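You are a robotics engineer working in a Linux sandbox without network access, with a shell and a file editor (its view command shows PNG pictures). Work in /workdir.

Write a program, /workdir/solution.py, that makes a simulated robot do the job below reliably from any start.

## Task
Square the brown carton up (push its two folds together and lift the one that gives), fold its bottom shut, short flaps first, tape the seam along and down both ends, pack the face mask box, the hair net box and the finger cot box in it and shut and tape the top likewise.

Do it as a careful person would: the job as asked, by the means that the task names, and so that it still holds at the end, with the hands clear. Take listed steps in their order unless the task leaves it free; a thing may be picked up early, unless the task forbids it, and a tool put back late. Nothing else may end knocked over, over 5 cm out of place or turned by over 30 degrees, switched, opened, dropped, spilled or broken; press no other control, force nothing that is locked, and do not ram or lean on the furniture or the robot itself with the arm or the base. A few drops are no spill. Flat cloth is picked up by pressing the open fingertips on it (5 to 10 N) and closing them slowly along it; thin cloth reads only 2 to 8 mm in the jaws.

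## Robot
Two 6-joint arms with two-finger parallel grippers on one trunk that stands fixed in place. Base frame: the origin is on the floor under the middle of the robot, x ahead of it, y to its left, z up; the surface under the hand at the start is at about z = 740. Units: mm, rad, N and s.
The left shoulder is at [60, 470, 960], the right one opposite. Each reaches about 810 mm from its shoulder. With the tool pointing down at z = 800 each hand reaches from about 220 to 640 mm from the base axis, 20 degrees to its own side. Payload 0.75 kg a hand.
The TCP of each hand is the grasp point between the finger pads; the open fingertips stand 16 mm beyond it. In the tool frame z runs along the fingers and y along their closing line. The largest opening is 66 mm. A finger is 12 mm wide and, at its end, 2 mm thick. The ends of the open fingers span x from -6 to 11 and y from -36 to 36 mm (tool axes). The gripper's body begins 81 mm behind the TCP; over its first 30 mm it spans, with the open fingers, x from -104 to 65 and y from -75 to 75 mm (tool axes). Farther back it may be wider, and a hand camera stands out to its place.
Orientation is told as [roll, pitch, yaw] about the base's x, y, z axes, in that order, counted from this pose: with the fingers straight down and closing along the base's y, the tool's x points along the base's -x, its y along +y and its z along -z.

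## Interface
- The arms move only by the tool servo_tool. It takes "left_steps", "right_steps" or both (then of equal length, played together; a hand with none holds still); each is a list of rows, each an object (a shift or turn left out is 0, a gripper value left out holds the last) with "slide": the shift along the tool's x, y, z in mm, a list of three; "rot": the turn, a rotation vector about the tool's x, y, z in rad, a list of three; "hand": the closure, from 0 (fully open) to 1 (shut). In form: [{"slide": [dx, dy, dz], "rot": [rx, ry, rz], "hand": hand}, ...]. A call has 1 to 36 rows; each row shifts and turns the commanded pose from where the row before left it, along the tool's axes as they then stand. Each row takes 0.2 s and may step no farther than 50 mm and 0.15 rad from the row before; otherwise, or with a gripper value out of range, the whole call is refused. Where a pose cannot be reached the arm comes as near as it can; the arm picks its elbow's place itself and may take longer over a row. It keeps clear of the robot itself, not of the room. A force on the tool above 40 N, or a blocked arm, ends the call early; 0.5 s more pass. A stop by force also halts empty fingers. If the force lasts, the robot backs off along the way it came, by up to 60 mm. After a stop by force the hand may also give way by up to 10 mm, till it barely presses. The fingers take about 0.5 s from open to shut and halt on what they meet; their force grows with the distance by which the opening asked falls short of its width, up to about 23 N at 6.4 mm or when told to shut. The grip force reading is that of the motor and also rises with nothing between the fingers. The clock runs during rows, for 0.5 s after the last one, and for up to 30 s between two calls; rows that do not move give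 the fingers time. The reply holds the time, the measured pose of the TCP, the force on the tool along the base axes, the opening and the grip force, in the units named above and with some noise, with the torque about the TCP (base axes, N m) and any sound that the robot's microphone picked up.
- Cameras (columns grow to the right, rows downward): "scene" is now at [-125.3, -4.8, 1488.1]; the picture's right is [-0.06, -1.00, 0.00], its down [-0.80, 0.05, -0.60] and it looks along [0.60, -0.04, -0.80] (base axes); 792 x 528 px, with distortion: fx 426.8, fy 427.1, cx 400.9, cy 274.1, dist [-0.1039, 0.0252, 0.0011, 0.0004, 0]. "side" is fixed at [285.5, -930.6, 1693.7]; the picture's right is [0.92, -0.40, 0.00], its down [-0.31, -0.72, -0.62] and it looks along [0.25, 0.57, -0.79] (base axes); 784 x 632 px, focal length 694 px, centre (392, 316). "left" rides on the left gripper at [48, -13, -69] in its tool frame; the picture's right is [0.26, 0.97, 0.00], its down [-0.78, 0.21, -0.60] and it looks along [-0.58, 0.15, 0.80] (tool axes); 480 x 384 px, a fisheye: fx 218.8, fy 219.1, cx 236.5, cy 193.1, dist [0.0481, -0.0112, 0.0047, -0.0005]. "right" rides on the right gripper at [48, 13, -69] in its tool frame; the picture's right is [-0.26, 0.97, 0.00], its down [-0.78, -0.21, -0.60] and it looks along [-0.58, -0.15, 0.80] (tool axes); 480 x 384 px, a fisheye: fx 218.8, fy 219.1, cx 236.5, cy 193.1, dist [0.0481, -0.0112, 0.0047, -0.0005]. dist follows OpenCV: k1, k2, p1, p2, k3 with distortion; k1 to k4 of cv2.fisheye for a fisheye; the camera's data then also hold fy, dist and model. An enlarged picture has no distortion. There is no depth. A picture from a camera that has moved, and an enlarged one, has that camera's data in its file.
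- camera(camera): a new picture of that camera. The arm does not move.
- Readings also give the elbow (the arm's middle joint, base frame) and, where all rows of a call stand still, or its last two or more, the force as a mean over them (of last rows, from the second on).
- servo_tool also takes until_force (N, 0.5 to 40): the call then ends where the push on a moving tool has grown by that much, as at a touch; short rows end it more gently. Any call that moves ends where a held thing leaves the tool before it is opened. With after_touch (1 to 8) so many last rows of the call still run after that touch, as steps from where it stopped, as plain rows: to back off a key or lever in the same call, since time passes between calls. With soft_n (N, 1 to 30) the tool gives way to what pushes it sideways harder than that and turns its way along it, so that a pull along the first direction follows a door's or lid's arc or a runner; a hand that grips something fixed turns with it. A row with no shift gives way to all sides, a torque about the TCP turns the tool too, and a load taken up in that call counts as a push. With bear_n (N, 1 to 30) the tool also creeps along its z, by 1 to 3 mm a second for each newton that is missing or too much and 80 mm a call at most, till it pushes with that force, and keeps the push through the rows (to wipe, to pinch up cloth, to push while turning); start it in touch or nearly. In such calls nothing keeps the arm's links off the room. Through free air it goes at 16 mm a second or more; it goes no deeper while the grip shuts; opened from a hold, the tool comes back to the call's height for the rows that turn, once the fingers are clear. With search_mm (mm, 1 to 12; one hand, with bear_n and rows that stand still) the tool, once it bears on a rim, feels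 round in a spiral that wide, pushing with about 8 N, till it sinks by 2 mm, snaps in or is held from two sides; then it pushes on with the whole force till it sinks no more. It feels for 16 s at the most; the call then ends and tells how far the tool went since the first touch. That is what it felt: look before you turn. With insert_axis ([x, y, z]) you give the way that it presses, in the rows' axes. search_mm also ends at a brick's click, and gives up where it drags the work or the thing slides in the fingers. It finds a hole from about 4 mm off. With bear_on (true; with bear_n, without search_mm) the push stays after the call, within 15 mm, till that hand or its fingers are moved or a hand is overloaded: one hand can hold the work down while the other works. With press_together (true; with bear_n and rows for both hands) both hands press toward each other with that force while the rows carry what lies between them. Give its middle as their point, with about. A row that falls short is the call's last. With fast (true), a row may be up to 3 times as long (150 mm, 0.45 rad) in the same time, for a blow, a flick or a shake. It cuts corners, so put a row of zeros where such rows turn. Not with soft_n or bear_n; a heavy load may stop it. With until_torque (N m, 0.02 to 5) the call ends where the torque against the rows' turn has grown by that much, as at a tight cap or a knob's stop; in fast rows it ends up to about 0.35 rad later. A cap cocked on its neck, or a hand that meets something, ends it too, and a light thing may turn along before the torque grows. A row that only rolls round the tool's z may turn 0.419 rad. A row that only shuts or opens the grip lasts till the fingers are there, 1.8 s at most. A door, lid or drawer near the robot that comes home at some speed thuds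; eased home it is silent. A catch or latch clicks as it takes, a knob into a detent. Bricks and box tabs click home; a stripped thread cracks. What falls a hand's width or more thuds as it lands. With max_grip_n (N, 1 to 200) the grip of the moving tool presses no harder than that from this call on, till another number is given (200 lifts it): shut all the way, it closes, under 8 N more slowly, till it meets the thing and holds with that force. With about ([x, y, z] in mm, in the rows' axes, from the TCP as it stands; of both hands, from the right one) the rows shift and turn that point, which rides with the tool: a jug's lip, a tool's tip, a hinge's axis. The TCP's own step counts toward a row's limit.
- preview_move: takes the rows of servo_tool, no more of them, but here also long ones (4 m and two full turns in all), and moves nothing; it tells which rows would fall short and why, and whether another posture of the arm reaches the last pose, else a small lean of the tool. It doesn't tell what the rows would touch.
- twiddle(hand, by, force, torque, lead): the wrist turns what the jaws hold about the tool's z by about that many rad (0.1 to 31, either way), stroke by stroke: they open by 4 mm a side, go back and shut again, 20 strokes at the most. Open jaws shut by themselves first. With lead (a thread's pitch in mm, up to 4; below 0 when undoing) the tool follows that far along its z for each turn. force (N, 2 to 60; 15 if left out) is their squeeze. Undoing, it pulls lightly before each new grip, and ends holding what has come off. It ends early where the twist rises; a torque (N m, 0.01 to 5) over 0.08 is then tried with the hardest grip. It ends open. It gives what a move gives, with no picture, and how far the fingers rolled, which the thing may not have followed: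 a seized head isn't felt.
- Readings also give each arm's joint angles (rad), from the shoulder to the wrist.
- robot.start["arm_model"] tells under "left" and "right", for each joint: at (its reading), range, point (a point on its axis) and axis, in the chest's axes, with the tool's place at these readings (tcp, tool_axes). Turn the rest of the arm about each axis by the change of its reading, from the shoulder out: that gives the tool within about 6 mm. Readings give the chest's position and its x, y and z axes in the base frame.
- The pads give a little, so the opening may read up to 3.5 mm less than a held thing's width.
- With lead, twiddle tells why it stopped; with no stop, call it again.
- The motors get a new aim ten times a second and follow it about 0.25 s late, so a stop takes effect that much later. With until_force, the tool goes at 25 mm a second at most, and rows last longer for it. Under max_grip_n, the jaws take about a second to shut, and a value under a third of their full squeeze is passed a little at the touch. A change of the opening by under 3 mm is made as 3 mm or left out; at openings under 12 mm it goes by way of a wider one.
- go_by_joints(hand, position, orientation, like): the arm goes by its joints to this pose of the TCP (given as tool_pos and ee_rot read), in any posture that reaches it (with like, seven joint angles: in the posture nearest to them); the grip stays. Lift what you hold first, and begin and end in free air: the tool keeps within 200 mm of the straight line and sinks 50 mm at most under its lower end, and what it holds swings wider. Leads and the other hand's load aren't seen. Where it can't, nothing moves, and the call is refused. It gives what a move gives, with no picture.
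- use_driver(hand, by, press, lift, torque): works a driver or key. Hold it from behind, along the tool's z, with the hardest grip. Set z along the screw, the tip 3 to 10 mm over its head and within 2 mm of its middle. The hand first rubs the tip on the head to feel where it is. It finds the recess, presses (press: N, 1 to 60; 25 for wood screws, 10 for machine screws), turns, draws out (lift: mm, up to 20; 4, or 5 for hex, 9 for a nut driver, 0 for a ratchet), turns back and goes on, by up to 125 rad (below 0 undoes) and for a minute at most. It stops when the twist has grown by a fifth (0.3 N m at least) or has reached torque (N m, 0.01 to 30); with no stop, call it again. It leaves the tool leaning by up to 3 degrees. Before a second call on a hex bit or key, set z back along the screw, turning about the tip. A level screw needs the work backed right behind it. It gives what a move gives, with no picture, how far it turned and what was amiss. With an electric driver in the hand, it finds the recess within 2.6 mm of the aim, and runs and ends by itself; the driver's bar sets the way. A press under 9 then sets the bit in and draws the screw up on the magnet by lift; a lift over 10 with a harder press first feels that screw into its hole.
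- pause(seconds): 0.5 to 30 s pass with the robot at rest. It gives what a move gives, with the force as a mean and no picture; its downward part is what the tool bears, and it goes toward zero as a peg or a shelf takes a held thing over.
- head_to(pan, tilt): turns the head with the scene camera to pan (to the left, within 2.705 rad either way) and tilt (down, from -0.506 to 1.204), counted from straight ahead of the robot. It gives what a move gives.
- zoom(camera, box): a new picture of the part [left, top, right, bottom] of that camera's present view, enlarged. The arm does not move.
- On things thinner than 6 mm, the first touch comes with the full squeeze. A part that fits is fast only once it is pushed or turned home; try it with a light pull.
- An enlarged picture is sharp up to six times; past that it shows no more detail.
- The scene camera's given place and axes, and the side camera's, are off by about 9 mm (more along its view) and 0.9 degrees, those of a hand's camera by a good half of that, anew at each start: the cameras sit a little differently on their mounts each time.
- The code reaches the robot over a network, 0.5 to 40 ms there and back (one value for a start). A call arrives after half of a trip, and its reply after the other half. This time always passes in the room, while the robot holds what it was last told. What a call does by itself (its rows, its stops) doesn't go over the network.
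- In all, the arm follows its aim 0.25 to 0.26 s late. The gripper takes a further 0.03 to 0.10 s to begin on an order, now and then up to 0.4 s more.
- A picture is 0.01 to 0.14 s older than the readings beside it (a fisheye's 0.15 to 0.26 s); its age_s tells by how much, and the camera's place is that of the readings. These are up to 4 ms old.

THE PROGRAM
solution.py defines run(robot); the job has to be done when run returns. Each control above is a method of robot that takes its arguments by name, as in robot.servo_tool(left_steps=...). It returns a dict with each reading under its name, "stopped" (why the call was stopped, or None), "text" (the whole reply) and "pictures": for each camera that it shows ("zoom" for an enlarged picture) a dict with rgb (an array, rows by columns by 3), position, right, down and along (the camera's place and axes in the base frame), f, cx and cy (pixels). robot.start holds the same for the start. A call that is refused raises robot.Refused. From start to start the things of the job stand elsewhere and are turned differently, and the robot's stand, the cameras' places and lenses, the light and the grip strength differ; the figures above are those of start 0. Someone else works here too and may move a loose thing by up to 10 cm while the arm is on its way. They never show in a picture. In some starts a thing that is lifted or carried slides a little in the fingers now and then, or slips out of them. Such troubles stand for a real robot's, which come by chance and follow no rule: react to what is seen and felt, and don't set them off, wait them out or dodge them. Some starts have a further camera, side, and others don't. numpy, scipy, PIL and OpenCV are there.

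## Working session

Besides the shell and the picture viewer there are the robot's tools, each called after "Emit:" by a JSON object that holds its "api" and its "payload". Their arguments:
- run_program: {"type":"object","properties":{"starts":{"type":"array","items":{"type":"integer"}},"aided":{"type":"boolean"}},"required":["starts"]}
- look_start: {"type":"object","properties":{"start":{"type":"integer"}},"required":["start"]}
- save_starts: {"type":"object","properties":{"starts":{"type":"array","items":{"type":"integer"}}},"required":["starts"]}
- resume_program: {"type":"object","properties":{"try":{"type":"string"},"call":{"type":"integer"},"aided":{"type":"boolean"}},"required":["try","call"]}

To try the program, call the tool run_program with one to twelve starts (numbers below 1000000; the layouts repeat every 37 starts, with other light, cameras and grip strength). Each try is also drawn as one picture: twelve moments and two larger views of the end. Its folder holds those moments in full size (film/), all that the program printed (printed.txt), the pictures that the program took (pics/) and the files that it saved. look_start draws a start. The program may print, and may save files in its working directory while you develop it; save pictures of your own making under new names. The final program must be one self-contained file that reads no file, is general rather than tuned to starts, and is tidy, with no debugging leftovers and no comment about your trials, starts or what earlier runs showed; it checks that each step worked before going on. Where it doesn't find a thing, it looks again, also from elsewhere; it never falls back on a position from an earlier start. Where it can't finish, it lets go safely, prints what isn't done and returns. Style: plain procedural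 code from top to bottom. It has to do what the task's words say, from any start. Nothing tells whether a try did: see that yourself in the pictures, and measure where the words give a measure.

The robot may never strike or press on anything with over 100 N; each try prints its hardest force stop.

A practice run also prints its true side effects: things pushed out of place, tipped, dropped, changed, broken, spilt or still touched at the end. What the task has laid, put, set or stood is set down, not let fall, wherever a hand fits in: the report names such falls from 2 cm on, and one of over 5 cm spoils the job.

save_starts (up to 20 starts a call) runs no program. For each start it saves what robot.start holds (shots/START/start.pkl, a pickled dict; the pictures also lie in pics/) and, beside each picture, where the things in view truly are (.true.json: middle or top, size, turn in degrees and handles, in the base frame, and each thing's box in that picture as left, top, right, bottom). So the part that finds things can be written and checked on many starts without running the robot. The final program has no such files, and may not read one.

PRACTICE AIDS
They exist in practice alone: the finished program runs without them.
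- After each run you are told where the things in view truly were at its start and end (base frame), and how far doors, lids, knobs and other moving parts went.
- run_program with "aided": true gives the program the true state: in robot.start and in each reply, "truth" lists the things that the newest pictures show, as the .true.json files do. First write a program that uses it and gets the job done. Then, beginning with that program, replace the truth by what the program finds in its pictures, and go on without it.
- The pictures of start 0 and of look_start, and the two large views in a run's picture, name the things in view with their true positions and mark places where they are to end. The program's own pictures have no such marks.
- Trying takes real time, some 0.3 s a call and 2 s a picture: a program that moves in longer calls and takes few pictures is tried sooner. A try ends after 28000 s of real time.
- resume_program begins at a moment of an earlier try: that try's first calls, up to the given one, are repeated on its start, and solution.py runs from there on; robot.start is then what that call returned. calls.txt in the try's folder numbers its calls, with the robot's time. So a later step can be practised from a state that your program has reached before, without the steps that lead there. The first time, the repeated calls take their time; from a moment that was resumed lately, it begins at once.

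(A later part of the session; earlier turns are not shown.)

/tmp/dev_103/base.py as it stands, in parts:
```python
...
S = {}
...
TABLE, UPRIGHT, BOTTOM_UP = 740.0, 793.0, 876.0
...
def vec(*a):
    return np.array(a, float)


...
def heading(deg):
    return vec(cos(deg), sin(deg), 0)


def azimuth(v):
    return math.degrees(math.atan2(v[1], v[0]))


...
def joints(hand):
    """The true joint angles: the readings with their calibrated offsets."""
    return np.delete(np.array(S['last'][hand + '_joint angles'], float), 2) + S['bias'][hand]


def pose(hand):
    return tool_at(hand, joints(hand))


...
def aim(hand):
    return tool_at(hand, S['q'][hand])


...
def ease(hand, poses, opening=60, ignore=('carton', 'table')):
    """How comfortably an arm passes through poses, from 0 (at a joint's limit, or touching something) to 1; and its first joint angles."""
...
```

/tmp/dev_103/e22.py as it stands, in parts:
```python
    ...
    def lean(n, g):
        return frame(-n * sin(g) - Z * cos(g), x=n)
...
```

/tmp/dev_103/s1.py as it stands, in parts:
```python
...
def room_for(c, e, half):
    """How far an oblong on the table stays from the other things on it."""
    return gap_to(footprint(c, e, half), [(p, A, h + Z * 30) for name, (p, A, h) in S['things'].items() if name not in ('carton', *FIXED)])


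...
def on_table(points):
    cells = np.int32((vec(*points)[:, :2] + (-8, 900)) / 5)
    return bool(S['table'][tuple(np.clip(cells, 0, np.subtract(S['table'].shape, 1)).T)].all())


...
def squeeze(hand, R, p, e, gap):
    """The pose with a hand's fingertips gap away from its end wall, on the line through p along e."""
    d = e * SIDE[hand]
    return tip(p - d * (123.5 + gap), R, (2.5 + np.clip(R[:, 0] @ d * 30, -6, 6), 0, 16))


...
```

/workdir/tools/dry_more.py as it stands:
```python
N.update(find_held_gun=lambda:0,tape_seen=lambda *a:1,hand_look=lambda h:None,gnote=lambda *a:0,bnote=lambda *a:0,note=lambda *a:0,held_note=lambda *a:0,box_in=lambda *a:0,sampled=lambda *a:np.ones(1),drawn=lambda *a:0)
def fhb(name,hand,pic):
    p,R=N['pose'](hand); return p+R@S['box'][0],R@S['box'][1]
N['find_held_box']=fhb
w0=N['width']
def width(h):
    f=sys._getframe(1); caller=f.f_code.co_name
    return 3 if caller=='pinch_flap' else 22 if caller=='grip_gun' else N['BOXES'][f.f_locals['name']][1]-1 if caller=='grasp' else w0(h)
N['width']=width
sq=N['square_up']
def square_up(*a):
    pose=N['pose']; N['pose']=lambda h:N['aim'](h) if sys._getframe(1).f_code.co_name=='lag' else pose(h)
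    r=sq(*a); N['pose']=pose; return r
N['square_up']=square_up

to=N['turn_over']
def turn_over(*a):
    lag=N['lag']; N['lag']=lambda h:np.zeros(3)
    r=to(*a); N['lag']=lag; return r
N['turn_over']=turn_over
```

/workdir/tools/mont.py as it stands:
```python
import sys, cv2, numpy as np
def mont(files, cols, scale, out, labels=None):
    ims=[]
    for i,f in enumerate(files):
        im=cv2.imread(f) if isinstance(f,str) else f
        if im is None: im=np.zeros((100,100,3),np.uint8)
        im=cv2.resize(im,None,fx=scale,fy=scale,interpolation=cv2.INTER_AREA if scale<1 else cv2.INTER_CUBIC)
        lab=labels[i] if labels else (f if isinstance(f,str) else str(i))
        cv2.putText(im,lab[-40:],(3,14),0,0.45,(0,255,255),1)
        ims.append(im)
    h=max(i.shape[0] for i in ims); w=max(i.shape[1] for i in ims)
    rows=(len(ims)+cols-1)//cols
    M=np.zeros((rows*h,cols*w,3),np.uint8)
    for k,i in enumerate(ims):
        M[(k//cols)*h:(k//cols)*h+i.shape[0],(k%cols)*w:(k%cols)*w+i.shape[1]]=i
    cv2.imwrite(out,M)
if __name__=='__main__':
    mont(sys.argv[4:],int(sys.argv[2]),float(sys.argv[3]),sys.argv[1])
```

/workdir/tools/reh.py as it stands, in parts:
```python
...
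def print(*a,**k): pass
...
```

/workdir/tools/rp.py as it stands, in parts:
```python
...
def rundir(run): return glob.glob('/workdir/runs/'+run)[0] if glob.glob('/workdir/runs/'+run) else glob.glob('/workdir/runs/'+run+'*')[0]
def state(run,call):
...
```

```bash
cd /workdir && sed -n 330,570p dev/base.py
```

```text
            for i in range(n):
                (p, R), (p2, R2) = between(o[k], o[k + 1], i / n), between(o[k], o[k + 1], (i + 1) / n)
                rows[h].append({'slide': (R.T @ (p2 - p)).tolist(), 'rot': rotv(R.T @ R2).tolist()})
    for h in ways:
        S['sent'][h] = orders[h][-1]
        if grip and h in grip:
            rows[h][0]['hand'] = float(np.clip(1 - grip[h] / 66, 0, 1))
    total = len(next(iter(rows.values())))
    size = math.ceil(total / math.ceil(total / 36))
    for first in range(0, total, size):
        reply = take(S['robot'].servo_tool(**{h + '_steps': r[first:first + size] for h, r in rows.items()}, **options))
        if reply['stopped']:
            resync(*HANDS)
            raise Failed('a move was stopped: ' + reply['stopped'])
        if 'out of reach' in reply['text']:
            S['loose'] |= set(ways)
    for h in ways:
        if rows_needed(read_pose(h), S['sent'][h], 110, 0.4) > 1:
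            resync(h)
            S['loose'].add(h)
            raise Failed('the %s arm fell short' % h)
        if abs(joints(h)[3] - S['q'][h][3]) > 1.6:
            S['q'][h] = arm_joints(h, *aim(h), joints(h))


def move(left=None, right=None, step=35, spin=0.13, rest=0, **options):
    """Takes the hands along straight lines through lists of poses (p, R), in step with each other."""
    goals = {h: [in_reach(h, p) for p in w] for h, w in (('left', left), ('right', right)) if w is not None}
    at = {h: aim(h) for h in goals}
    ways = {h: [S['q'][h]] for h in goals}
    for k in range(max(len(w) for w in goals.values())):
        to = {h: w[min(k, len(w) - 1)] for h, w in goals.items()}
        n = max(rows_needed(at[h], to[h], step, spin) for h in goals)
        for h in goals:
            for i in range(n):
                q = arm_joints(h, *between(at[h], to[h], (i + 1) / n), ways[h][-1])
                if margin(q) < 0 or abs(q[5] - ways[h][-1][5]) > 4:
                    raise Failed('the %s hand cannot reach %s' % (h, np.round(to[h][0])) + ' %s %s' % (ways[h][-1].round(2), q))
                ways[h].append(q)
        at = to
    drive({h: w[1:] + w[-1:] * rest for h, w in ways.items()}, **options)


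def go(hand, *poses, grip=None, push=None, **options):
    move(**{hand: poses}, grip=None if grip is None else {hand: grip}, push=None if push is None else {hand: push}, **options)


def glide(left=None, right=None, pace=0.09, rest=0, **options):
    """Takes the arms along straight lines in joint space through lists of joint angles."""
    goals = {h: list(w) for h, w in (('left', left), ('right', right)) if w is not None}
    ways = {h: [S['q'][h]] for h in goals}
    for k in range(max(len(w) for w in goals.values())):
        legs = {h: (ways[h][-1], w[min(k, len(w) - 1)]) for h, w in goals.items()}
        n = max(1, math.ceil(max(np.abs((b - a) * vec(1, 1, 1, 0.7, 0.8, 0.7)).max() for a, b in legs.values()) / pace))
        for h, (a, b) in legs.items():
            ways[h] += [a + (b - a) * (i + 1) / n for i in range(n)]
    drive({h: w[1:] + w[-1:] * rest for h, w in ways.items()}, **options)


def jaws(hand, opening, **options):
    drive({hand: [S['q'][hand]]}, grip={hand: opening}, **options)


def settle(*hands, within=1.5):
    """Nudges free hands till they rest where they are aimed."""
    for _ in range(4):
        off = [h for h in hands if np.linalg.norm(pose(h)[0] - aim(h)[0]) > within]
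        if not off:
            return
        for h in off:
            S['lead'][h] = np.clip(S['lead'][h] + np.clip(arm_joints(h, *aim(h), joints(h)) - joints(h), -0.02, 0.02) * 0.9, -0.035, 0.035)
        drive({h: [S['q'][h]] * 2 for h in off})


# ---------------------------------------------------------------- free ways

FIXED = {'table': upright((500, 0, TABLE - 100), X, (900, 1500, 100)), 'stand': upright((-100, 0, 700), X, (245, 700, 165)),
         'mast': upright((-200, 0, 1200), X, (150, 90, 500)), 'back': upright((900, -300, 800), X, (190, 700, 170))}
CLUTTER = upright((450, 0, TABLE), X, (300, 900, 70))
FINGER = vec((2.5, 1, 11, 6), (2.5, 5, -4, 10), (2, 11, -30, 19), (2, 6, -58, 24))
GRIPPER = vec(*[(0, y, -93, 21) for y in (-57, -20, 20, 57)], (-52, 0, -120, 27), (-90, 0, -120, 27), (46, -13, -86, 21), (46, 13, -86, 21),
              (0, 0, -135, 35), (0, 0, -170, 35), *[(x, y, -88, 11) for x in (-12, 12) for y in (-67, 67)])


def balls(hand, q, opening=None, held=True):
    """Rows of x, y, z and radius that cover an arm, its gripper and what it holds."""
    shoulder, elbow, wrist, p, R, _ = arm_points(hand, q)
    finger = FINGER + vec(0, (width(hand) if opening is None else opening) / 2, 0, 0)
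    tool = np.vstack([finger, finger * vec(1, -1, 1, 1), GRIPPER, S['held'][hand][:None if held else 0]])
    tool[:, :3] = p + tool[:, :3] @ R.T
    fore = np.linspace(np.r_[wrist, 36], np.r_[elbow, 45], 7)
    return np.vstack([tool, fore, np.linspace(np.r_[shoulder * 0.4 + elbow * 0.6, 50], np.r_[shoulder - Z * 10, 65], 3)])


def gap_to(B, blocks):
    """The least distance between balls and blocks."""
    C, A, H = (np.array(v) for v in zip(*blocks))
    out = np.abs(np.einsum('mij,nmj->nmi', A, B[:, None, :3] - C)) - H
    return (np.linalg.norm(np.maximum(out, 0), axis=2) + np.minimum(out.max(2), 0) - B[:, 3:]).min()


def gap_between(A, B):
    return (np.linalg.norm(A[:, None, :3] - B[:, :3], axis=2) - A[:, 3:] - B[:, 3]).min()


def body_gap(B):
    """How far an arm's balls are from where the robot halts them in front of its own stand."""
    return gap_to(B, [FIXED['stand']]) - 24


def clearance(B, there):
    """How far an arm's balls are from the things, from the other arm's balls, and its hand from its own shoulder."""
    return min(gap_to(B[:-2], list(S['things'].values())), body_gap(B[:-3]) + 15, gap_between(B, there), gap_between(B[:-10], B[-3:]))


def ease(hand, poses, opening=60, ignore=('carton', 'table')):
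    """How comfortably an arm passes through poses, from 0 (at a joint's limit, or touching something) to 1; and its first joint angles."""
    least, way = slack(hand, poses)
    if least < 0:
        return least, None
    B = np.array([balls(hand, q, opening)[:-3] for q in way])
    gap = gap_to(np.vstack(B), [block for name, block in S['things'].items() if name not in ignore])
    return min(1, least / 0.2, (gap + 4) / 24, (body_gap(np.vstack(B[:, -7:])) + 4) / 16,
               (B[:, 8:, 2] - B[:, 8:, 3] - TABLE).min() / 15), way[0]


def free_way(hand, goal):
    """Joint angles through which the arm gets to its goal clear of the things and of the other arm."""
    other = HANDS[hand == 'left']
    there, rng = balls(other, S['q'][other]), np.random.default_rng(0)
    ends = [S['q'][hand], goal]
    end_balls = [balls(hand, q) for q in ends]
    end_gaps = [clearance(B, there) for B in end_balls]

    def free(q):
        B = balls(hand, q)
        return clearance(B, there) > min([30] + [g - 3 + 0.15 * np.abs(B - E).max() for g, E in zip(end_gaps, end_balls)])

    nodes = list(ends)
    for q in ends:
        for back, up in ((60, 0), (0, 60), (120, 30), (60, 120), (0, 200), (140, 140)):
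            nodes.append(arm_joints(hand, *shifted(backed(tool_at(hand, q), back), Z * up), q))
    for spread in (0, 0.25, 0.5, 0.8):
        nodes += [ends[0] + (goal - ends[0]) * rng.random() + (rng.normal(0, 1, 6) - vec(0, 1, 0, 0, 0, 0)) * spread
                  for _ in range(40 * bool(spread))]
        nodes = ends + [q for q in nodes[2:] if margin(q) > 0 and free(q)]
        cost = np.linalg.norm((np.array(nodes)[:, None] - nodes) * vec(1, 1, 1, 0.5, 0.6, 0.4), axis=2) + 0.15
        passed = set()
        for _ in range(300):
            before = shortest_path(cost, indices=0, return_predecessors=True)[1]
            if before[1] < 0:
                break
            way = [1]
            while way[0]:
                way.insert(0, before[way[0]])
            for i, j in set(zip(way, way[1:])) - passed:
                between_them = np.linspace(nodes[i], nodes[j], int(np.abs(nodes[i] - nodes[j]).max() / 0.04) + 3)[1:-1]
                if not all(free(q) for q in rng.permutation(between_them)):
                    cost[i, j] = cost[j, i] = 0
                    break
                passed.add((i, j))
            else:
                return [nodes[i] for i in way[1:]]
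    raise Failed('no free way for the %s arm' % hand)


def tie(hand):
    """Ties the servo's aim to ours where the arm stands, or a little higher if it is too near to something for that."""
    for rise in (body_gap(balls(hand, joints(hand))[:-3]) < 10, True):
        resync(hand)
        if rise:
            go(hand, shifted(aim(hand), vec(6, 0, 50)), step=10)
        with suppress(S['robot'].Refused):
            return jump(hand, joints(hand))
    raise Failed('the %s arm is not in free air' % hand)


def cross(hand, q):
    """Takes an arm along a stretch where its wrist is straight: by the joints or, if that is refused, by short rows."""
    try:
        jump(hand, q)
    except S['robot'].Refused:
        glide(**{hand: [q]}, pace=0.05, rest=2); say(S['n'], 'AGAIN by rows')
        if abs(joints(hand)[3] - q[3]) > 1:
            raise Failed('the %s forearm rolled the other way' % hand)


def travel(hand, to, grip=None, pace=0.1, rest=0):
    """Takes a hand through free air to a pose or to joint angles."""
    def along(way, rest=0):
        glide(**{hand: way}, pace=pace, rest=rest, grip=None if grip is None else {hand: grip}, push={hand: NOTHING})

    goal, way = easy(hand, to) if isinstance(to, tuple) else to, []
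    if hand in S['loose']:
        tie(hand)
    nodes = [S['q'][hand]] + free_way(hand, goal)
    for a, b in zip(nodes, nodes[1:]):
        straight = [q for q in np.linspace(a, b, 60) if abs(q[4]) < 0.2]
        if straight:
            along(way + straight[:1])
            for q in np.linspace(straight[0], straight[-1], int(np.abs(straight[-1] - straight[0]).max() / 0.7) + 2)[1:]:
                cross(hand, q)
            way = []
        way.append(b)
    along(way, rest)
    if np.abs(joints(hand) - goal).max() > 0.25 or hand in S['loose']:
        jump(hand, goal)


def enter(hand, poses, **options):
    """Takes a hand to the first of some poses, in the posture from which it best gets through the others."""
    least, way = slack(hand, poses)
    if least < 0:
        raise Failed('the %s hand cannot reach %s' % (hand, np.round(poses[0][0])))
    travel(hand, way[0], **options)


def park(*hands):
    """Takes hands to the side, out of the scene camera's view."""
    for h in hands:
        goal = easy(h, reaching(h, vec(340, 560 * SIDE[h], 1060), 0))
        if np.abs(goal - S['q'][h]).max() > 0.15:
            travel(h, goal, pace=0.12)
            jump(h, goal)


def withdraw(*hands):
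    """Opens empty hands where they are near something, backs them off and parks them."""
    def room(to):
        q = arm_joints(h, *in_reach(h, to), S['q'][h])
        return -9 if q is None else min(0.05, margin(q), body_gap(balls(h, q)[:-3]) / 200)

    for h in hands:
        if gap_to(balls(h, joints(h))[:-10], list(S['things'].values())) < 25:
            go(h, aim(h), grip=min(66, width(h) + 25), rest=2, push=NOTHING)
            go(h, max([backed(aim(h), 60), shifted(backed(aim(h), 30), Z * 50), shifted(aim(h), Z * 50)], key=room), step=12)
    park(*hands)
```

```bash
cd /workdir && cat > /tmp/a1.py <<'E'
exec(open('/workdir/tools/rp.py').read())
for c in range(152,160):
    state('104_start163',c); r=S['last']
    print(c,'L',np.round(pose('left')[0]+pose('left')[1][:,2]*16),'aim',np.round(aim('left')[0]+aim('left')[1][:,2]*16),'F',r['left_wrist_force'],'T',r['left_ft_torque'],'q',np.round(joints('left'),2),'dq',np.round(S['q']['left']-joints('left'),3), 'R F', r['right_wrist_force'])
    tr={t['name']:t for t in S['truth']} if isinstance(S['truth'],list) else S['truth']
E
python3 /tmp/a1.py; ls runs/104_start163/film | head -20; grep -h "arc 60\|arc 75\|arc 93" runs/09[345]*/notes.txt runs/104*/notes.txt runs/10[012]*/notes.txt | cut -c1-150 | awk '{print}' | head -0
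```

```text
152 L [478.  61. 742.] aim [475.  54. 741.] F [-6.5, 8.7, 7.5] T [0.06, 0.02, -0.05] q [0.72 0.83 1.37 0.26 0.57 1.02] dq [ 0.01  0.    0.    0.   -0.02  0.01] R F [-1.5, 0.1, 2.7]
153 L [480.  59. 741.] aim [475.  54. 741.] F [-5.9, 18.9, 5.8] T [0.08, 0.1, -0.24] q [0.73 0.84 1.37 0.26 0.56 1.02] dq [ 0.01 -0.    0.    0.01 -0.   -0.  ] R F [8.4, -13.6, 3.3]
154 L [479.  56. 742.] aim [475.  54. 741.] F [-3.5, 17.4, 6.1] T [0.06, 0.05, -0.15] q [0.73 0.84 1.36 0.26 0.55 1.02] dq [ 0.01 -0.    0.01  0.01  0.   -0.  ] R F [1.4, -13.3, -3.4]
155 L [479.  55. 742.] aim [475.  54. 742.] F [-2.2, 12.3, 4.2] T [0.11, 0.05, -0.09] q [0.73 0.84 1.36 0.26 0.55 1.02] dq [ 0.   -0.    0.01  0.01  0.   -0.  ] R F [0.8, -9.8, -2.8]
156 L [478.  54. 742.] aim [475.  54. 742.] F [-1.1, 7.9, 2.0] T [-0.02, -0.21, -0.03] q [0.73 0.84 1.36 0.26 0.55 1.02] dq [ 0.   -0.    0.01  0.    0.    0.01] R F [1.9, -8.3, -1.0]
157 L [496.  26. 741.] aim [484.   7. 742.] F [-9.9, 15.7, 8.5] T [0.02, -0.1, -0.02] q [0.75 0.92 1.21 0.26 0.57 1.07] dq [ 0.03  0.01 -0.01  0.01 -0.01  0.  ] R F [0.7, -2.2, -2.8]
158 L [503.   1. 743.] aim [491. -27. 742.] F [1.3, -1.4, 1.0] T [0.0, 0.06, -0.03] q [0.76 0.94 1.22 0.42 0.42 0.93] dq [ 0.04  0.02 -0.01  0.12 -0.08 -0.1 ] R F [3.2, -0.2, 1.3]
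159 L [505.  -1. 750.] aim [503.   1. 743.] F [-0.3, 1.2, -1.2] T [-0.03, -0.09, 0.01] q [0.76 0.93 1.21 0.41 0.43 0.93] dq [ 0.    0.01  0.01  0.01 -0.01  0.  ] R F [-0.5, -1.5, 1.5]
00_0s.png
01_18s.png
02_41s.png
03_67s.png
04_93s.png
05_122s.png
06_145s.png
07_172s.png
08_211s.png
09_278s.png
10_336s.png
11_376s.png
```

View /workdir/runs/104_start163/film/09_278s.png

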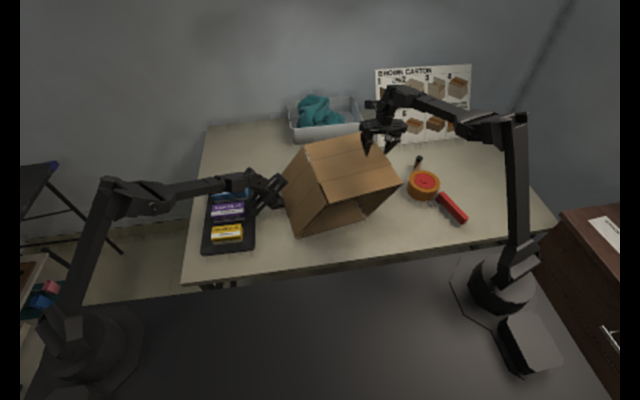

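```bash
cd /workdir && grep -H "arc 60" runs/09[345]*/notes.txt runs/104*/notes.txt runs/10[012]*/notes.txt | sed 's/runs.//; s/.notes.txt//; s/B[^|]*|/|/' | cut -c1-125
```

```text
093_start40:170 arc 60 14 c[467 -131 814] yaw-88 sh54 | l p[471 42 755] e[1 3 -1] r0.4 F[-7 7 3] w0 | r p[478 -276 907] e[2 -
093_start42:169 arc 60 11 c[411 -283 818] yaw-81 sh56 | l p[386 -103 759] e[2 2 3] r0.4 F[-6 11 5] w0 | r p[438 -412 910] e[-
093_start45:151 arc 60 18 c[397 -202 816] yaw-97 sh51 | l p[422 -20 755] e[6 8 -1] r0.7 F[-6 11 5] w0 | r p[382 -339 911] e[-
093_start47:184 arc 60 12 c[387 -301 815] yaw-79 sh54 | l p[356 -125 754] e[-1 2 -2] r0.4 F[-5 10 2] w0 | r p[415 -434 909] e
093_start49:170 arc 60 7 c[392 -232 815] yaw-88 sh57 | l p[389 -62 755] e[1 2 -1] r0.4 F[-3 8 3] w0 | r p[399 -376 908] e[0 -
093_start54:219 arc 60 6 c[340 -287 818] yaw-97 sh56 | l p[375 -112 755] e[1 1 -1] r0.3 F[-1 4 1] w0 | r p[338 -422 913] e[-1
093_start56:201 arc 60 12 c[364 -247 816] yaw-98 sh55 | l p[384 -69 755] e[1 2 0] r0.7 F[-6 10 3] w0 | r p[339 -380 911] e[-1
093_start58:179 arc 60 10 c[391 -180 815] yaw-88 sh56 | l p[386 -1 755] e[0 4 -1] r0.5 F[-5 7 3] w0 | r p[396 -318 908] e[0 -
093_start63:170 arc 60 11 c[376 -238 820] yaw-98 sh56 | l p[406 -59 761] e[6 3 5] r0.6 F[-4 7 8] w0 | r p[359 -372 912] e[0 -
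093_start68:168 arc 60 10 c[391 -260 816] yaw-88 sh55 | l p[386 -82 756] e[0 3 0] r0.3 F[-5 8 3] w0 | r p[398 -398 908] e[-1 
093_start72:172 arc 60 16 c[491 -109 813] yaw-82 sh54 | l p[470 71 755] e[2 4 0] r0.4 F[-5 6 4] w0 | r p[514 -245 906] e[1 -9
093_start73:176 arc 60 14 c[425 -229 815] yaw-81 sh54 | l p[402 -49 755] e[-1 4 -1] r0.6 F[-5 10 4] w0 | r p[454 -362 908] e[
094_start100:169 arc 60 11 c[374 -241 816] yaw-99 sh54 | l p[398 -64 756] e[3 5 0] r0.3 F[-6 11 2] w0 | r p[355 -373 910] e[-
094_start108:171 arc 60 11 c[430 -266 815] yaw-81 sh56 | l p[405 -84 755] e[4 4 -1] r0.4 F[-7 12 3] w0 | r p[456 -396 908] e[
094_start45:152 arc 60 13 c[394 -207 816] yaw-98 sh54 | l p[419 -29 755] e[5 7 -2] r0.6 F[-6 11 3] w0 | r p[377 -342 912] e[-
094_start79:170 arc 60 10 c[414 -282 815] yaw-81 sh56 | l p[390 -103 755] e[3 5 -1] r0.4 F[-6 13 2] w0 | r p[437 -414 911] e[
094_start84:181 arc 60 16 c[390 -305 815] yaw-82 sh51 | l p[366 -126 756] e[3 5 0] r0.9 F[-4 11 2] w0 | r p[411 -441 910] e[-
094_start91:168 arc 60 10 c[343 -296 818] yaw-98 sh54 | l p[377 -118 753] e[4 4 -2] r0.7 F[2 0 4] w0 | r p[339 -431 914] e[-1
095_start111:170 arc 60 13 c[391 -136 815] yaw-88 sh54 | l p[385 43 755] e[3 4 0] r0.5 F[-2 6 3] w0 | r p[398 -276 910] e[0 -
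095_start116:168 arc 60 15 c[412 -258 815] yaw-82 sh53 | l p[385 -75 755] e[4 5 0] r0.6 F[-4 10 4] w0 | r p[434 -391 910] e[0
095_start121:187 arc 60 15 c[395 -306 816] yaw-82 sh53 | l p[370 -125 755] e[3 6 -1] r0.8 F[-6 16 4] w0 | r p[414 -442 910] e
095_start128:205 arc 60 10 c[342 -287 816] yaw-97 sh54 | l p[375 -110 753] e[1 3 -3] r0.6 F[1 3 0] w0 | r p[337 -422 911] e[-
095_start129:167 arc 60 14 c[396 -180 816] yaw-89 sh54 | l p[394 -4 756] e[3 5 0] r0.5 F[-4 8 3] w0 | r p[395 -324 912] e[-1 
095_start137:169 arc 60 12 c[376 -216 817] yaw-98 sh54 | l p[400 -35 756] e[5 5 1] r0.6 F[-4 9 4] w0 | r p[359 -350 911] e[-1
095_start143:169 arc 60 17 c[439 -250 815] yaw-82 sh53 | l p[406 -66 753] e[5 7 -2] r1.0 F[-5 10 2] w0 | r p[456 -384 909] e[
095_start145:170 arc 60 13 c[380 -276 815] yaw-99 sh55 | l p[408 -93 754] e[5 5 -1] r0.5 F[-2 7 1] w0 | r p[358 -408 909] e[-
104_start163:157 arc 60 23 c[513 -150 814] yaw-81 sh49 | l p[492 32 756] e[12 18 0] r1.7 F[-10 16 8] w0 | r p[542 -295 907] e
104_start165:169 arc 60 14 c[345 -292 817] yaw-98 sh53 | l p[381 -112 755] e[4 4 -1] r0.5 F[-3 6 0] w0 | r p[338 -427 912] e[
104_start166:167 arc 60 15 c[398 -190 816] yaw-89 sh53 | l p[394 -13 754] e[3 8 -2] r1.0 F[-6 12 6] w0 | r p[397 -336 910] e[
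100_start161:186 arc 60 15 c[428 -210 815] yaw-81 sh53 | l p[406 -35 754] e[1 4 -1] r0.5 F[-4 8 3] w0 | r p[455 -350 911] e[-
101_start128:167 arc 60 12 c[343 -291 817] yaw-97 sh53 | l p[377 -113 753] e[5 5 -3] r0.9 F[0 3 2] w0 | r p[341 -427 913] e[0
```

```bash
cd /workdir && cat runs/103_start165/printed.txt; tail -42 runs/103_start165/calls.txt | tr '\n' ';'; echo; cat tools/all.sh; sed -n 1,200p tools/dry.py | cut -c1-220
```

```text
Once more, because the left hand cannot reach [ 260. -250.  999.]
Once more, because the left hand cannot reach [ 260. -250.  999.]
Stopped, because the left hand cannot reach [ 260. -250.  999.]
Not done: folding its bottom shut, taping its bottom, turning it upright, packing the face mask box, packing the hair net box, packing the finger cot box, folding its top shut, taping its top, taking the hands away
224 374.8 s zoom;225 374.9 s zoom;226 382.1 s servo_tool;227 388.3 s servo_tool;228 389.0 s servo_tool;229 389.9 s servo_tool;230 390.8 s servo_tool;231 391.8 s servo_tool;232 392.7 s servo_tool;233 394.0 s servo_tool;234 395.5 s servo_tool;235 401.4 s servo_tool;236 402.1 s go_by_joints;237 407.4 s servo_tool;238 408.2 s go_by_joints;239 408.2 s zoom;240 408.3 s zoom;241 415.5 s servo_tool;242 421.6 s servo_tool;243 422.5 s servo_tool;244 423.5 s servo_tool;245 424.4 s servo_tool;246 425.3 s servo_tool;247 426.2 s servo_tool;248 428.0 s servo_tool;249 429.6 s servo_tool;250 435.3 s servo_tool;251 436.0 s go_by_joints;252 441.4 s servo_tool;253 442.1 s go_by_joints;254 442.1 s zoom;255 442.2 s zoom;256 449.4 s servo_tool;257 455.5 s servo_tool;258 456.2 s servo_tool;259 457.2 s servo_tool;260 462.5 s servo_tool;261 463.2 s go_by_joints;262 464.6 s servo_tool;263 466.1 s servo_tool;264 471.8 s servo_tool;265 472.6 s go_by_joints;
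#!/bin/bash
# all.sh SHOW [layouts]: dry run on layouts
export SHOW=$1; shift
L=${@:-$(seq 0 36)}
printf '%s\n' $L | OMP_NUM_THREADS=1 xargs -P2 -I{} sh -c 'python3 /workdir/tools/dry.py {} > /tmp/dry_{}.txt 2>&1'
for n in $L; do echo "#$n $(awk '!s[substr($0,index($0," "))]++' /tmp/dry_$n.txt | cut -c1-${W:-110} | head -${H:-8} | tr '\n' '|')"; done
"""Kinematic dry run of solution.py: dry.py START | dry.py RUN CALL"""
import sys,pickle,glob,io,contextlib,os,traceback,numpy as np
from scipy.spatial.transform import Rotation
N={'DRY':1}; exec(compile(open('/workdir/solution.py').read(),'solution.py','exec'),N)
os.chdir('/tmp')
class Fake:
    Refused=ValueError
    def __init__(s):
        s.truth=[]
        if len(sys.argv)>2:
            run=glob.glob('/workdir/runs/'+sys.argv[1]+'*')[0]; n=int(run.split('start')[-1])%37
            for l in pickle.load(open(run+'/log.pkl','rb')):
                if 'left_tool_pos' in l[0]: s.start=l[0]
                if l[0].get('truth'): s.truth=l[0]['truth']
                if pickle.loads(l[2])['n']==int(sys.argv[2]): break
            s.pics=pickle.load(open(f'/workdir/shots/{n}/start.pkl','rb'))['pictures']; s.sent=dict(pickle.loads(l[2])['sent'])
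        else:
            s.start=pickle.load(open(f'/workdir/shots/{int(sys.argv[1])%37}/start.pkl','rb')); s.pics=s.start['pictures']; s.sent=None
            import json
            T={}
            for f in glob.glob(f'/workdir/shots/{int(sys.argv[1])%37}/pics/*.true.json'):
                for t in json.load(open(f))['things']: T[t['name']]=t
            s.truth=s.start['truth']=list(T.values())
        s.r={k:v for k,v in s.start.items() if k!='pictures'}; s.n=0; s.t=0; s.warned=set()
        if s.sent is None: s.sent={h:(np.array(s.r[h+'_tool_pos']),Rotation.from_euler('xyz',s.r[h+'_ee_rot']).as_matrix()@N['DOWN']) for h in N['HANDS']}
    def reply(s,**k): s.n+=1; return dict(s.r,stopped=None,truth=s.truth,heard=', '.join(['rip']*9),**k)
    def warn(s,m):
        if (s.n,m[:12]) not in s.warned: s.warned.add((s.n,m[:12])); print('DRY call',N['S'].get('n',0)+1,m,file=sys.stderr)
    def clash(s,h,q):
        S=N['S']; q=q+S['bias'][h]+N['sag'](h,q); p,R=N['tool_at'](h,q); w=s.r[h+'_grip_width']/2
        g=N['gap_to'](N['balls'](h,q,held=False)[:-3],[N['FIXED']['stand']])-24
        if g<-14: s.warn('%s body st%s %.0f'%(h[0],S.get('stage'),g))
        parts={'finger':[(x,y*(w+t),z) for x,t,z in ((-3,2,16),(8,2,16),(-15,25,-35),(20,25,-35),(-26,10,-55),(30,10,-55)) for y in(-1,1)],
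          'rail':[(x,y,z) for x in(-20,20) for y in(-75,0,75) for z in(-81,-106)],'bracket':[(x,y,z) for x in(-70,-112) for y in(-21,21) for z in(-100,-140)],
          'cam':[(65,y,z) for y in(-28,28) for z in(-75,-97)],'wrist':[(x,y,-200) for x in(-35,35) for y in(-35,35)]}
        for n,P in parts.items():
            P=p+np.array(P,float)@R.T
            if P[:,2].min()<(725 if n=='finger' else 742): s.warn('%s %s table %.0f'%(h[0],n,P[:,2].min()))
            for t in s.truth:
                if t['name'].endswith(' box') and t['centre'][2]<770:
                    d=P-np.array(t['centre']); a=np.radians(t.get('yaw',t.get('turn',0))); u=d[:,0]*np.cos(a)+d[:,1]*np.sin(a); v=-d[:,0]*np.sin(a)+d[:,1]*np.cos(a)
                    if not(n=='finger' and w<20) and ((abs(u)<t['size'][0]/2)&(abs(v)<t['size'][1]/2)&(d[:,2]<t['size'][2]/2)).any(): s.warn('%s %s box'%(h[0],n))
    def servo_tool(s,**k):
        for h in N['HANDS']:
            rows=k.get(h+'_steps',[])
            for row in rows:
                p,R=s.sent[h]; p=p+R@np.array(row.get('slide',[0,0,0])); R=R@N['rotm'](row.get('rot',[0,0,0])); s.sent[h]=(p,R)
                q0=np.delete(s.r[h+'_joint angles'],2); q=N['arm_joints'](h,p,R,q0)
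                if q is None: s.warn(h+' reach'); continue
                if (q<N['LIMITS'][:,0]).any() or (q>N['LIMITS'][:,1]).any(): s.warn(h+' limit %s'%q.round(2))
                if np.abs(q-q0).max()>.45: s.warn(h+' jump %s %s'%(q0.round(2),q.round(2)))
                s.r[h+'_joint angles']=list(np.insert(q,2,0)); s.r[h+'_tool_pos']=list(p); s.r[h+'_ee_rot']=list(Rotation.from_matrix(R@N['DOWN']).as_euler('xyz'))
                if 'hand' in row: s.r[h+'_grip_width']=66*(1-row['hand'])
                s.clash(h,q)
        s.t+=.5+.2*max(len(k.get(h+'_steps',[])) for h in N['HANDS'])
        return s.reply()
    def go_by_joints(s,hand,position,orientation,like):
        s.sent[hand]=(np.array(position),Rotation.from_euler('xyz',orientation).as_matrix()@N['DOWN']); s.r[hand+'_joint angles']=like
        return s.servo_tool(**{hand+'_steps':[{}]})
    def camera(s,camera): return s.reply(pictures={camera:s.pics[camera]})
    def zoom(s,camera,box): return s.reply(pictures={'zoom':s.pics[camera]})
    def pause(s,**k): return s.reply()
    def head_to(s,**k): return s.reply()
f=Fake()
import json
lay=int(sys.argv[1])%37 if len(sys.argv)==2 else int(glob.glob('/workdir/runs/'+sys.argv[1]+'*')[0].split('start')[-1])%37
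T={}
for g in glob.glob(f'/workdir/shots/{lay}/pics/*.true.json'):
    for t in json.load(open(g))['things']: T[t['name']]=t
S=N['S']; vec,unit,azimuth,heading=N['vec'],N['unit'],N['azimuth'],N['heading']
def locate(name,solids,seen_in,spread=(),rest=(),**k):
    if name not in S['place']:
        if name=='carton':
            lw,bw=vec(*T['brown carton left wall']['centre']),vec(*T['brown carton back wall']['centre']); x=(*(lw+unit(bw-lw)*120)[:2],azimuth(bw-lw))
        elif name=='tape gun':
            t=T.get('red tape gun') or {'centre':[373,-550,765],'handles':[[279,-567,769]]}
            if 'red tape gun' not in T and lay in (0,12,25): S['place'][name]=vec(*{0:(459,-488,0),12:(553,-559,25),25:(371,-448,11)}[lay]); return S['place'][name]
            u=heading(azimuth(vec(*t['centre'])-t['handles'][0])-10.3)
            x=(*(vec(*t['handles'][0])+u*127.5+np.cross([0,0,1],u)*27)[:2],azimuth(u))
        else: x=(*T[name]['centre'][:2],T[name]['yaw'])
        S['place'][name]=vec(*x)
    x=np.r_[S['place'][name],rest]; solids(x); return x
def find_things():
    N['find_gun'](); [N['find_box'](n) for n in N['BOXES']]; t=T.get('order tray') or dict(centre=[*T['hair net box']['centre'][:2],745],yaw=T['hair net box']['yaw'],size=[170,290,11])
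    S['things']['tray']=N['upright'](t['centre'],heading(t['yaw']),vec(*t['size'])/2); S['things'].pop('clutter',None)
S['head']={'along':vec(.6,0,-.8)}
def survey(views): locate('carton',lambda x:0,0,0); N['find_flat']()
edge={12:330,19:300,33:295,4:280}.get(lay,200)
N.update(locate=locate,find_things=find_things,survey=survey,look=lambda p:None,face_table=lambda:0,map_table=lambda:0,on_table=lambda P:all(p[0]-8>edge for p in P),log_reply=lambda r:S.update(n=S.get('n',0)+1))
if os.path.exists('/workdir/tools/dry_more.py'): exec(open('/workdir/tools/dry_more.py').read())
try:
    out=io.StringIO()
    with contextlib.redirect_stdout(out): N['run'](f)
    [print(l) for l in N.get('SAID',[]) if any(k in l for k in os.environ.get('SHOW','FAILED').split(','))]
    print('dry ok',f.n,'calls %.0f s'%f.t)
except Exception: print(''.join(traceback.format_exc().splitlines(True)[-9:])[-900:])
```

```bash
cd /workdir && cat tools/dry_more.py | cut -c1-200; cat tools/plans.py; ls -la /tmp/all.txt; grep -h "PLAN work" /tmp/dry_*.txt | sed 's/^[0-9]* //' | sort | uniq -c | sort -k4 | cut -c1-100; grep -l "PLAN work.*-2[4-9]5" /tmp/dry_*.txt
```

```text
N.update(find_held_gun=lambda:0,tape_seen=lambda *a:1,hand_look=lambda h:None,gnote=lambda *a:0,bnote=lambda *a:0,note=lambda *a:0,held_note=lambda *a:0,box_in=lambda *a:0,sampled=lambda *a:np.ones(1)
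def fhb(name,hand,pic):
    p,R=N['pose'](hand); return p+R@S['box'][0],R@S['box'][1]
N['find_held_box']=fhb
w0=N['width']
def width(h):
    f=sys._getframe(1); caller=f.f_code.co_name
    return 3 if caller=='pinch_flap' else 22 if caller=='grip_gun' else N['BOXES'][f.f_locals['name']][1]-1 if caller=='grasp' else w0(h)
N['width']=width
sq=N['square_up']
def square_up(*a):
    pose=N['pose']; N['pose']=lambda h:N['aim'](h) if sys._getframe(1).f_code.co_name=='lag' else pose(h)
    r=sq(*a); N['pose']=pose; return r
N['square_up']=square_up

to=N['turn_over']
def turn_over(*a):
    lag=N['lag']; N['lag']=lambda h:np.zeros(3)
    r=to(*a); N['lag']=lag; return r
N['turn_over']=turn_over
for l in open('/tmp/all.txt'):
    n,rest=l.split(' ',1); P=rest.strip().split('|')
    sq=[p for p in P if 'PLAN square' in p]
    print(n,sq[-1].split('square')[1] if sq else '', [p for p in P if 'PLAN gap' in p][-1][5:], [p[4:30] for p in P if 'DRY' in p or 'FAILED' in p or 'AGAIN' in p][:3] or '')
-rw-r--r-- 1 agent agent 4101 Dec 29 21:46 /tmp/all.txt
      2 PLAN work [355 -215 -68] cost0.10 [1 1 1]
     56 PLAN work [375 -195 -65] cost0.01 [1 1 1]
      6 PLAN work [375 -215 -65] cost0.06 [1 1 1]
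      4 PLAN work [375 -225 -65] cost0.12 [1 1 1]
      2 PLAN work [375 -245 -65] cost0.32 [1 1 1]
      2 PLAN work [375 -275 -68] cost0.84 [1. 0.9 1. ]
      2 PLAN work [405 -215 -65] cost0.18 [1 1 1]
/tmp/dry_10.txt
/tmp/dry_17.txt
```

```bash
cd /workdir && for r in runs/09[345]_* runs/104*; do w=$(grep "PLAN work" $r/notes.txt | tail -1 | sed 's/.*work //; s/ cost.*//'); a=$(awk '/MARK 3/{f=1} f&&/SEEN carton/{print; exit}' $r/notes.txt | sed 's/.*carton //; s/ bad.*//'); b=$(awk '/MARK 9/{f=1} f&&/SEEN carton/{print; exit}' $r/notes.txt | sed 's/.*carton //; s/ bad.*//'); echo "${r#runs/} $w $a $b"; done
```

```text
093_start40 [375 -195 -65] [371 -195 -62 85 42 1 -2 1] [376 -192 -67 92 0 1 -1 3]
093_start42 [375 -205 -65] [372 -201 -63 86 41 0 -1 2] [377 -199 -66 92 0 0 0 2]
093_start45 [375 -195 -65] [370 -192 -63 85 39 1 -2 1] [375 -191 -67 92 0 1 0 2]
093_start47 [375 -235 -65] [371 -231 -63 86 42 -1 -1 -1] [375 -231 -67 92 0 0 0 1]
093_start49 [375 -195 -65] [373 -194 -64 86 41 0 -2 -1] [378 -192 -67 92 2 1 0 2]
093_start54 [335 -205 -71] [332 -203 -70 86 42 -1 -2 -1] [333 -204 -71 92 0 -1 -2 2]
093_start56 [375 -195 -65] [374 -192 -63 86 42 0 -1 -2] [381 -190 -67 92 0 1 1 1]
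093_start58 [375 -195 -65] [369 -194 -62 86 40 0 -1 0] [374 -192 -67 92 0 1 0 2]
093_start63 [375 -195 -65] [377 -191 -65 86 42 1 -1 1] [376 -193 -67 92 1 0 -1 2]
093_start68 [355 -215 -68] [350 -214 -66 86 40 2 -1 1] [358 -211 -70 92 0 1 0 3]
093_start72 [375 -195 -65] [372 -192 -63 86 42 0 -1 0] [373 -192 -68 92 0 0 -1 2]
093_start73 [375 -195 -65] [370 -191 -62 85 42 0 -1 -1] [377 -189 -67 92 0 0 0 0]
094_start100 [375 -195 -65] [369 -193 -64 86 41 0 -1 -1] [374 -192 -67 92 0 0 0 2]
094_start108 [375 -205 -65] [370 -205 -62 86 42 0 -2 0] [374 -205 -67 92 0 1 0 2]
094_start45 [375 -195 -65] [373 -192 -64 85 42 1 -2 1] [376 -190 -68 92 0 1 0 2]
094_start79 [375 -205 -65] [373 -202 -62 85 41 0 -1 -1] [379 -200 -67 92 0 0 0 0]
094_start84 [375 -225 -65] [371 -222 -63 85 43 -1 -2 -1] [374 -222 -67 92 1 0 0 1]
094_start91 [355 -225 -68] [351 -223 -66 85 42 0 -3 3] [352 -225 -69 92 1 -1 -2 2]
095_start111 [375 -195 -65] [371 -194 -62 86 42 1 -2 1] [374 -193 -67 92 1 0 -1 2]
095_start116 [375 -205 -65] [371 -200 -63 85 40 1 -1 0] [377 -199 -66 92 1 1 -1 2]
095_start121 [375 -235 -65] [371 -233 -62 85 39 -1 -2 0] [373 -232 -66 92 0 0 0 1]
095_start128 [335 -205 -71] [331 -202 -68 85 42 0 -1 -1] [345 -198 -71 92 0 1 -1 2]
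095_start129 [375 -195 -65] [372 -192 -63 86 40 0 -2 0] [375 -191 -67 92 0 0 -1 2]
095_start137 [375 -195 -65] [372 -193 -63 86 41 1 -1 0] [375 -191 -67 92 0 1 0 2]
095_start143 [375 -215 -65] [369 -213 -62 85 40 1 -2 0] [375 -211 -67 92 0 0 -1 2]
095_start145 [375 -205 -65] [375 -203 -64 86 41 0 -1 0] [377 -203 -67 92 0 1 0 2]
104_start163 [375 -195 -65]  
104_start165 [375 -275 -65] [373 -271 -64 86 40 1 -1 1] [376 -271 -67 92 0 1 0 2]
104_start166 [375 -195 -65] [371 -195 -63 86 40 0 -2 0] [375 -195 -67 92 0 0 -1 2]
```

```bash
cd /workdir && grep -n "PLAN work\|SEEN tray\|AGAIN\|MARK" runs/104_start165/notes.txt | cut -c1-120 | tr '\n' ';'; echo; cat > /tmp/a2.py <<'E'
exec(open('/workdir/tools/rp.py').read())
for run in ('104_start165','093_start54','095_start128','094_start91'):
    m=[int(l.split()[0]) for l in open(rundir(run)+'/notes.txt') if 'MARK 1' in l][0]
    state(run,m); print(run, S['things']['tray'][0], azimuth(S['things']['tray'][1][0]))
    out=[]
    for x in range(325,470,10):
      for y in range(-275,-130,10):
        for yaw in range(-74,-55,3):
            c,e=vec(x,y,UPRIGHT),heading(yaw)
            cost=(((vec(x,y,yaw) - (365, -195, -65)) / (110, 90, 14)) ** 2).sum()
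            if cost>1.3: continue
            ms=[1 if on_table([c - X * 62]) else -9,(room_for(c, e, (128, 93)) + 4) / 24]
            if min(ms)<0.2: continue
            ms.append(ease('left', [squeeze('left', lean(-e, 82), c + Z * 24, e, gap) for gap in (0, 14)], 0)[0])
            out.append((min(1,*ms)-cost,(x,y,yaw),round(cost,2),np.round(ms,2)))
    for o in sorted(out,key=lambda o:-o[0])[:6]: print('  %.2f'%o[0],*o[1:])
    for o in sorted([o for o in out if o[1][1]>-250],key=lambda o:-o[0])[:3]: print('  * %.2f'%o[0],*o[1:])
E
python3 /tmp/a2.py
```

```text
1:0 MARK 0;9:66 SEEN tray [468 49 3] bad0.25 d0.6;10:67 PLAN work [375 -275 -65] cost0.80 [1 1 1];29:146 SEEN tray [469 49 3] bad0.27 d1.2;30:147 PLAN work [375 -275 -65] cost0.80 [1 1 1];35:149 MARK 1;54:186 MARK 2;64:212 MARK 3;88:288 MARK 4;132:383 AGAIN the tape does not lie along the seam and down both ends;168:463 AGAIN the tape does not lie along the seam and down both ends;205:558 MARK 5;215:583 MARK 6;236:633 MARK 7;256:679 MARK 8;275:724 MARK 9;302:806 MARK 10;347:900 MARK 11;
104_start165 [468.85  49.42 745.5 ] 2.6088178086320997
  0.20 (375, -275, -65) 0.8 [1.   1.04 1.  ]
  0.18 (385, -275, -65) 0.82 [1.   1.06 1.  ]
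  0.16 (365, -275, -68) 0.84 [1.   1.11 1.  ]
  0.16 (375, -275, -68) 0.84 [1.   1.13 1.  ]
  0.14 (395, -275, -65) 0.86 [1.   1.08 1.  ]
  0.13 (385, -275, -68) 0.87 [1.   1.15 1.  ]
  * 0.06 (325, -205, -71) 0.33 [1.   0.43 0.39]
  * 0.01 (345, -245, -68) 0.39 [1.   0.45 0.39]
  * -0.01 (325, -215, -71) 0.37 [1.   0.47 0.36]
093_start54 [483.03  49.52 745.5 ] 7.9574782837842095
  0.65 (335, -205, -71) 0.27 [1.   0.98 0.92]
  0.59 (345, -235, -71) 0.41 [1. 1. 1.]
  0.58 (335, -215, -71) 0.31 [1.   1.09 0.89]
  0.57 (355, -245, -68) 0.36 [1.   0.96 0.93]
  0.56 (335, -195, -71) 0.26 [1.   0.81 0.95]
  0.55 (355, -235, -68) 0.25 [1.   0.8  0.96]
  * 0.65 (335, -205, -71) 0.27 [1.   0.98 0.92]
  * 0.59 (345, -235, -71) 0.41 [1. 1. 1.]
  * 0.58 (335, -215, -71) 0.31 [1.   1.09 0.89]
095_start128 [483.65  48.72 745.5 ] 8.117189238254245
  0.65 (335, -205, -71) 0.27 [1.   1.02 0.92]
  0.59 (345, -235, -71) 0.41 [1.   1.01 1.  ]
  0.58 (335, -215, -71) 0.31 [1.   1.11 0.89]
  0.58 (335, -195, -71) 0.26 [1.   0.84 0.95]
  0.57 (355, -245, -68) 0.36 [1.   0.99 0.93]
  0.56 (355, -235, -68) 0.25 [1.   0.82 0.96]
  * 0.65 (335, -205, -71) 0.27 [1.   1.02 0.92]
  * 0.59 (345, -235, -71) 0.41 [1.   1.01 1.  ]
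  * 0.58 (335, -215, -71) 0.31 [1.   1.11 0.89]
094_start91 [486.48  49.29 745.5 ] 9.165790722195103
  0.76 (355, -225, -68) 0.17 [1.   0.92 0.99]
  0.71 (355, -235, -68) 0.25 [1.   1.01 0.96]
  0.70 (335, -185, -71) 0.27 [1.   0.98 0.98]
  0.69 (335, -195, -71) 0.26 [1.   1.05 0.95]
  0.67 (345, -225, -71) 0.33 [1.  1.1 1. ]
  0.67 (345, -215, -71) 0.27 [1.   0.94 1.  ]
  * 0.76 (355, -225, -68) 0.17 [1.   0.92 0.99]
  * 0.71 (355, -235, -68) 0.25 [1.   1.01 0.96]
  * 0.70 (335, -185, -71) 0.27 [1.   0.98 0.98]
```

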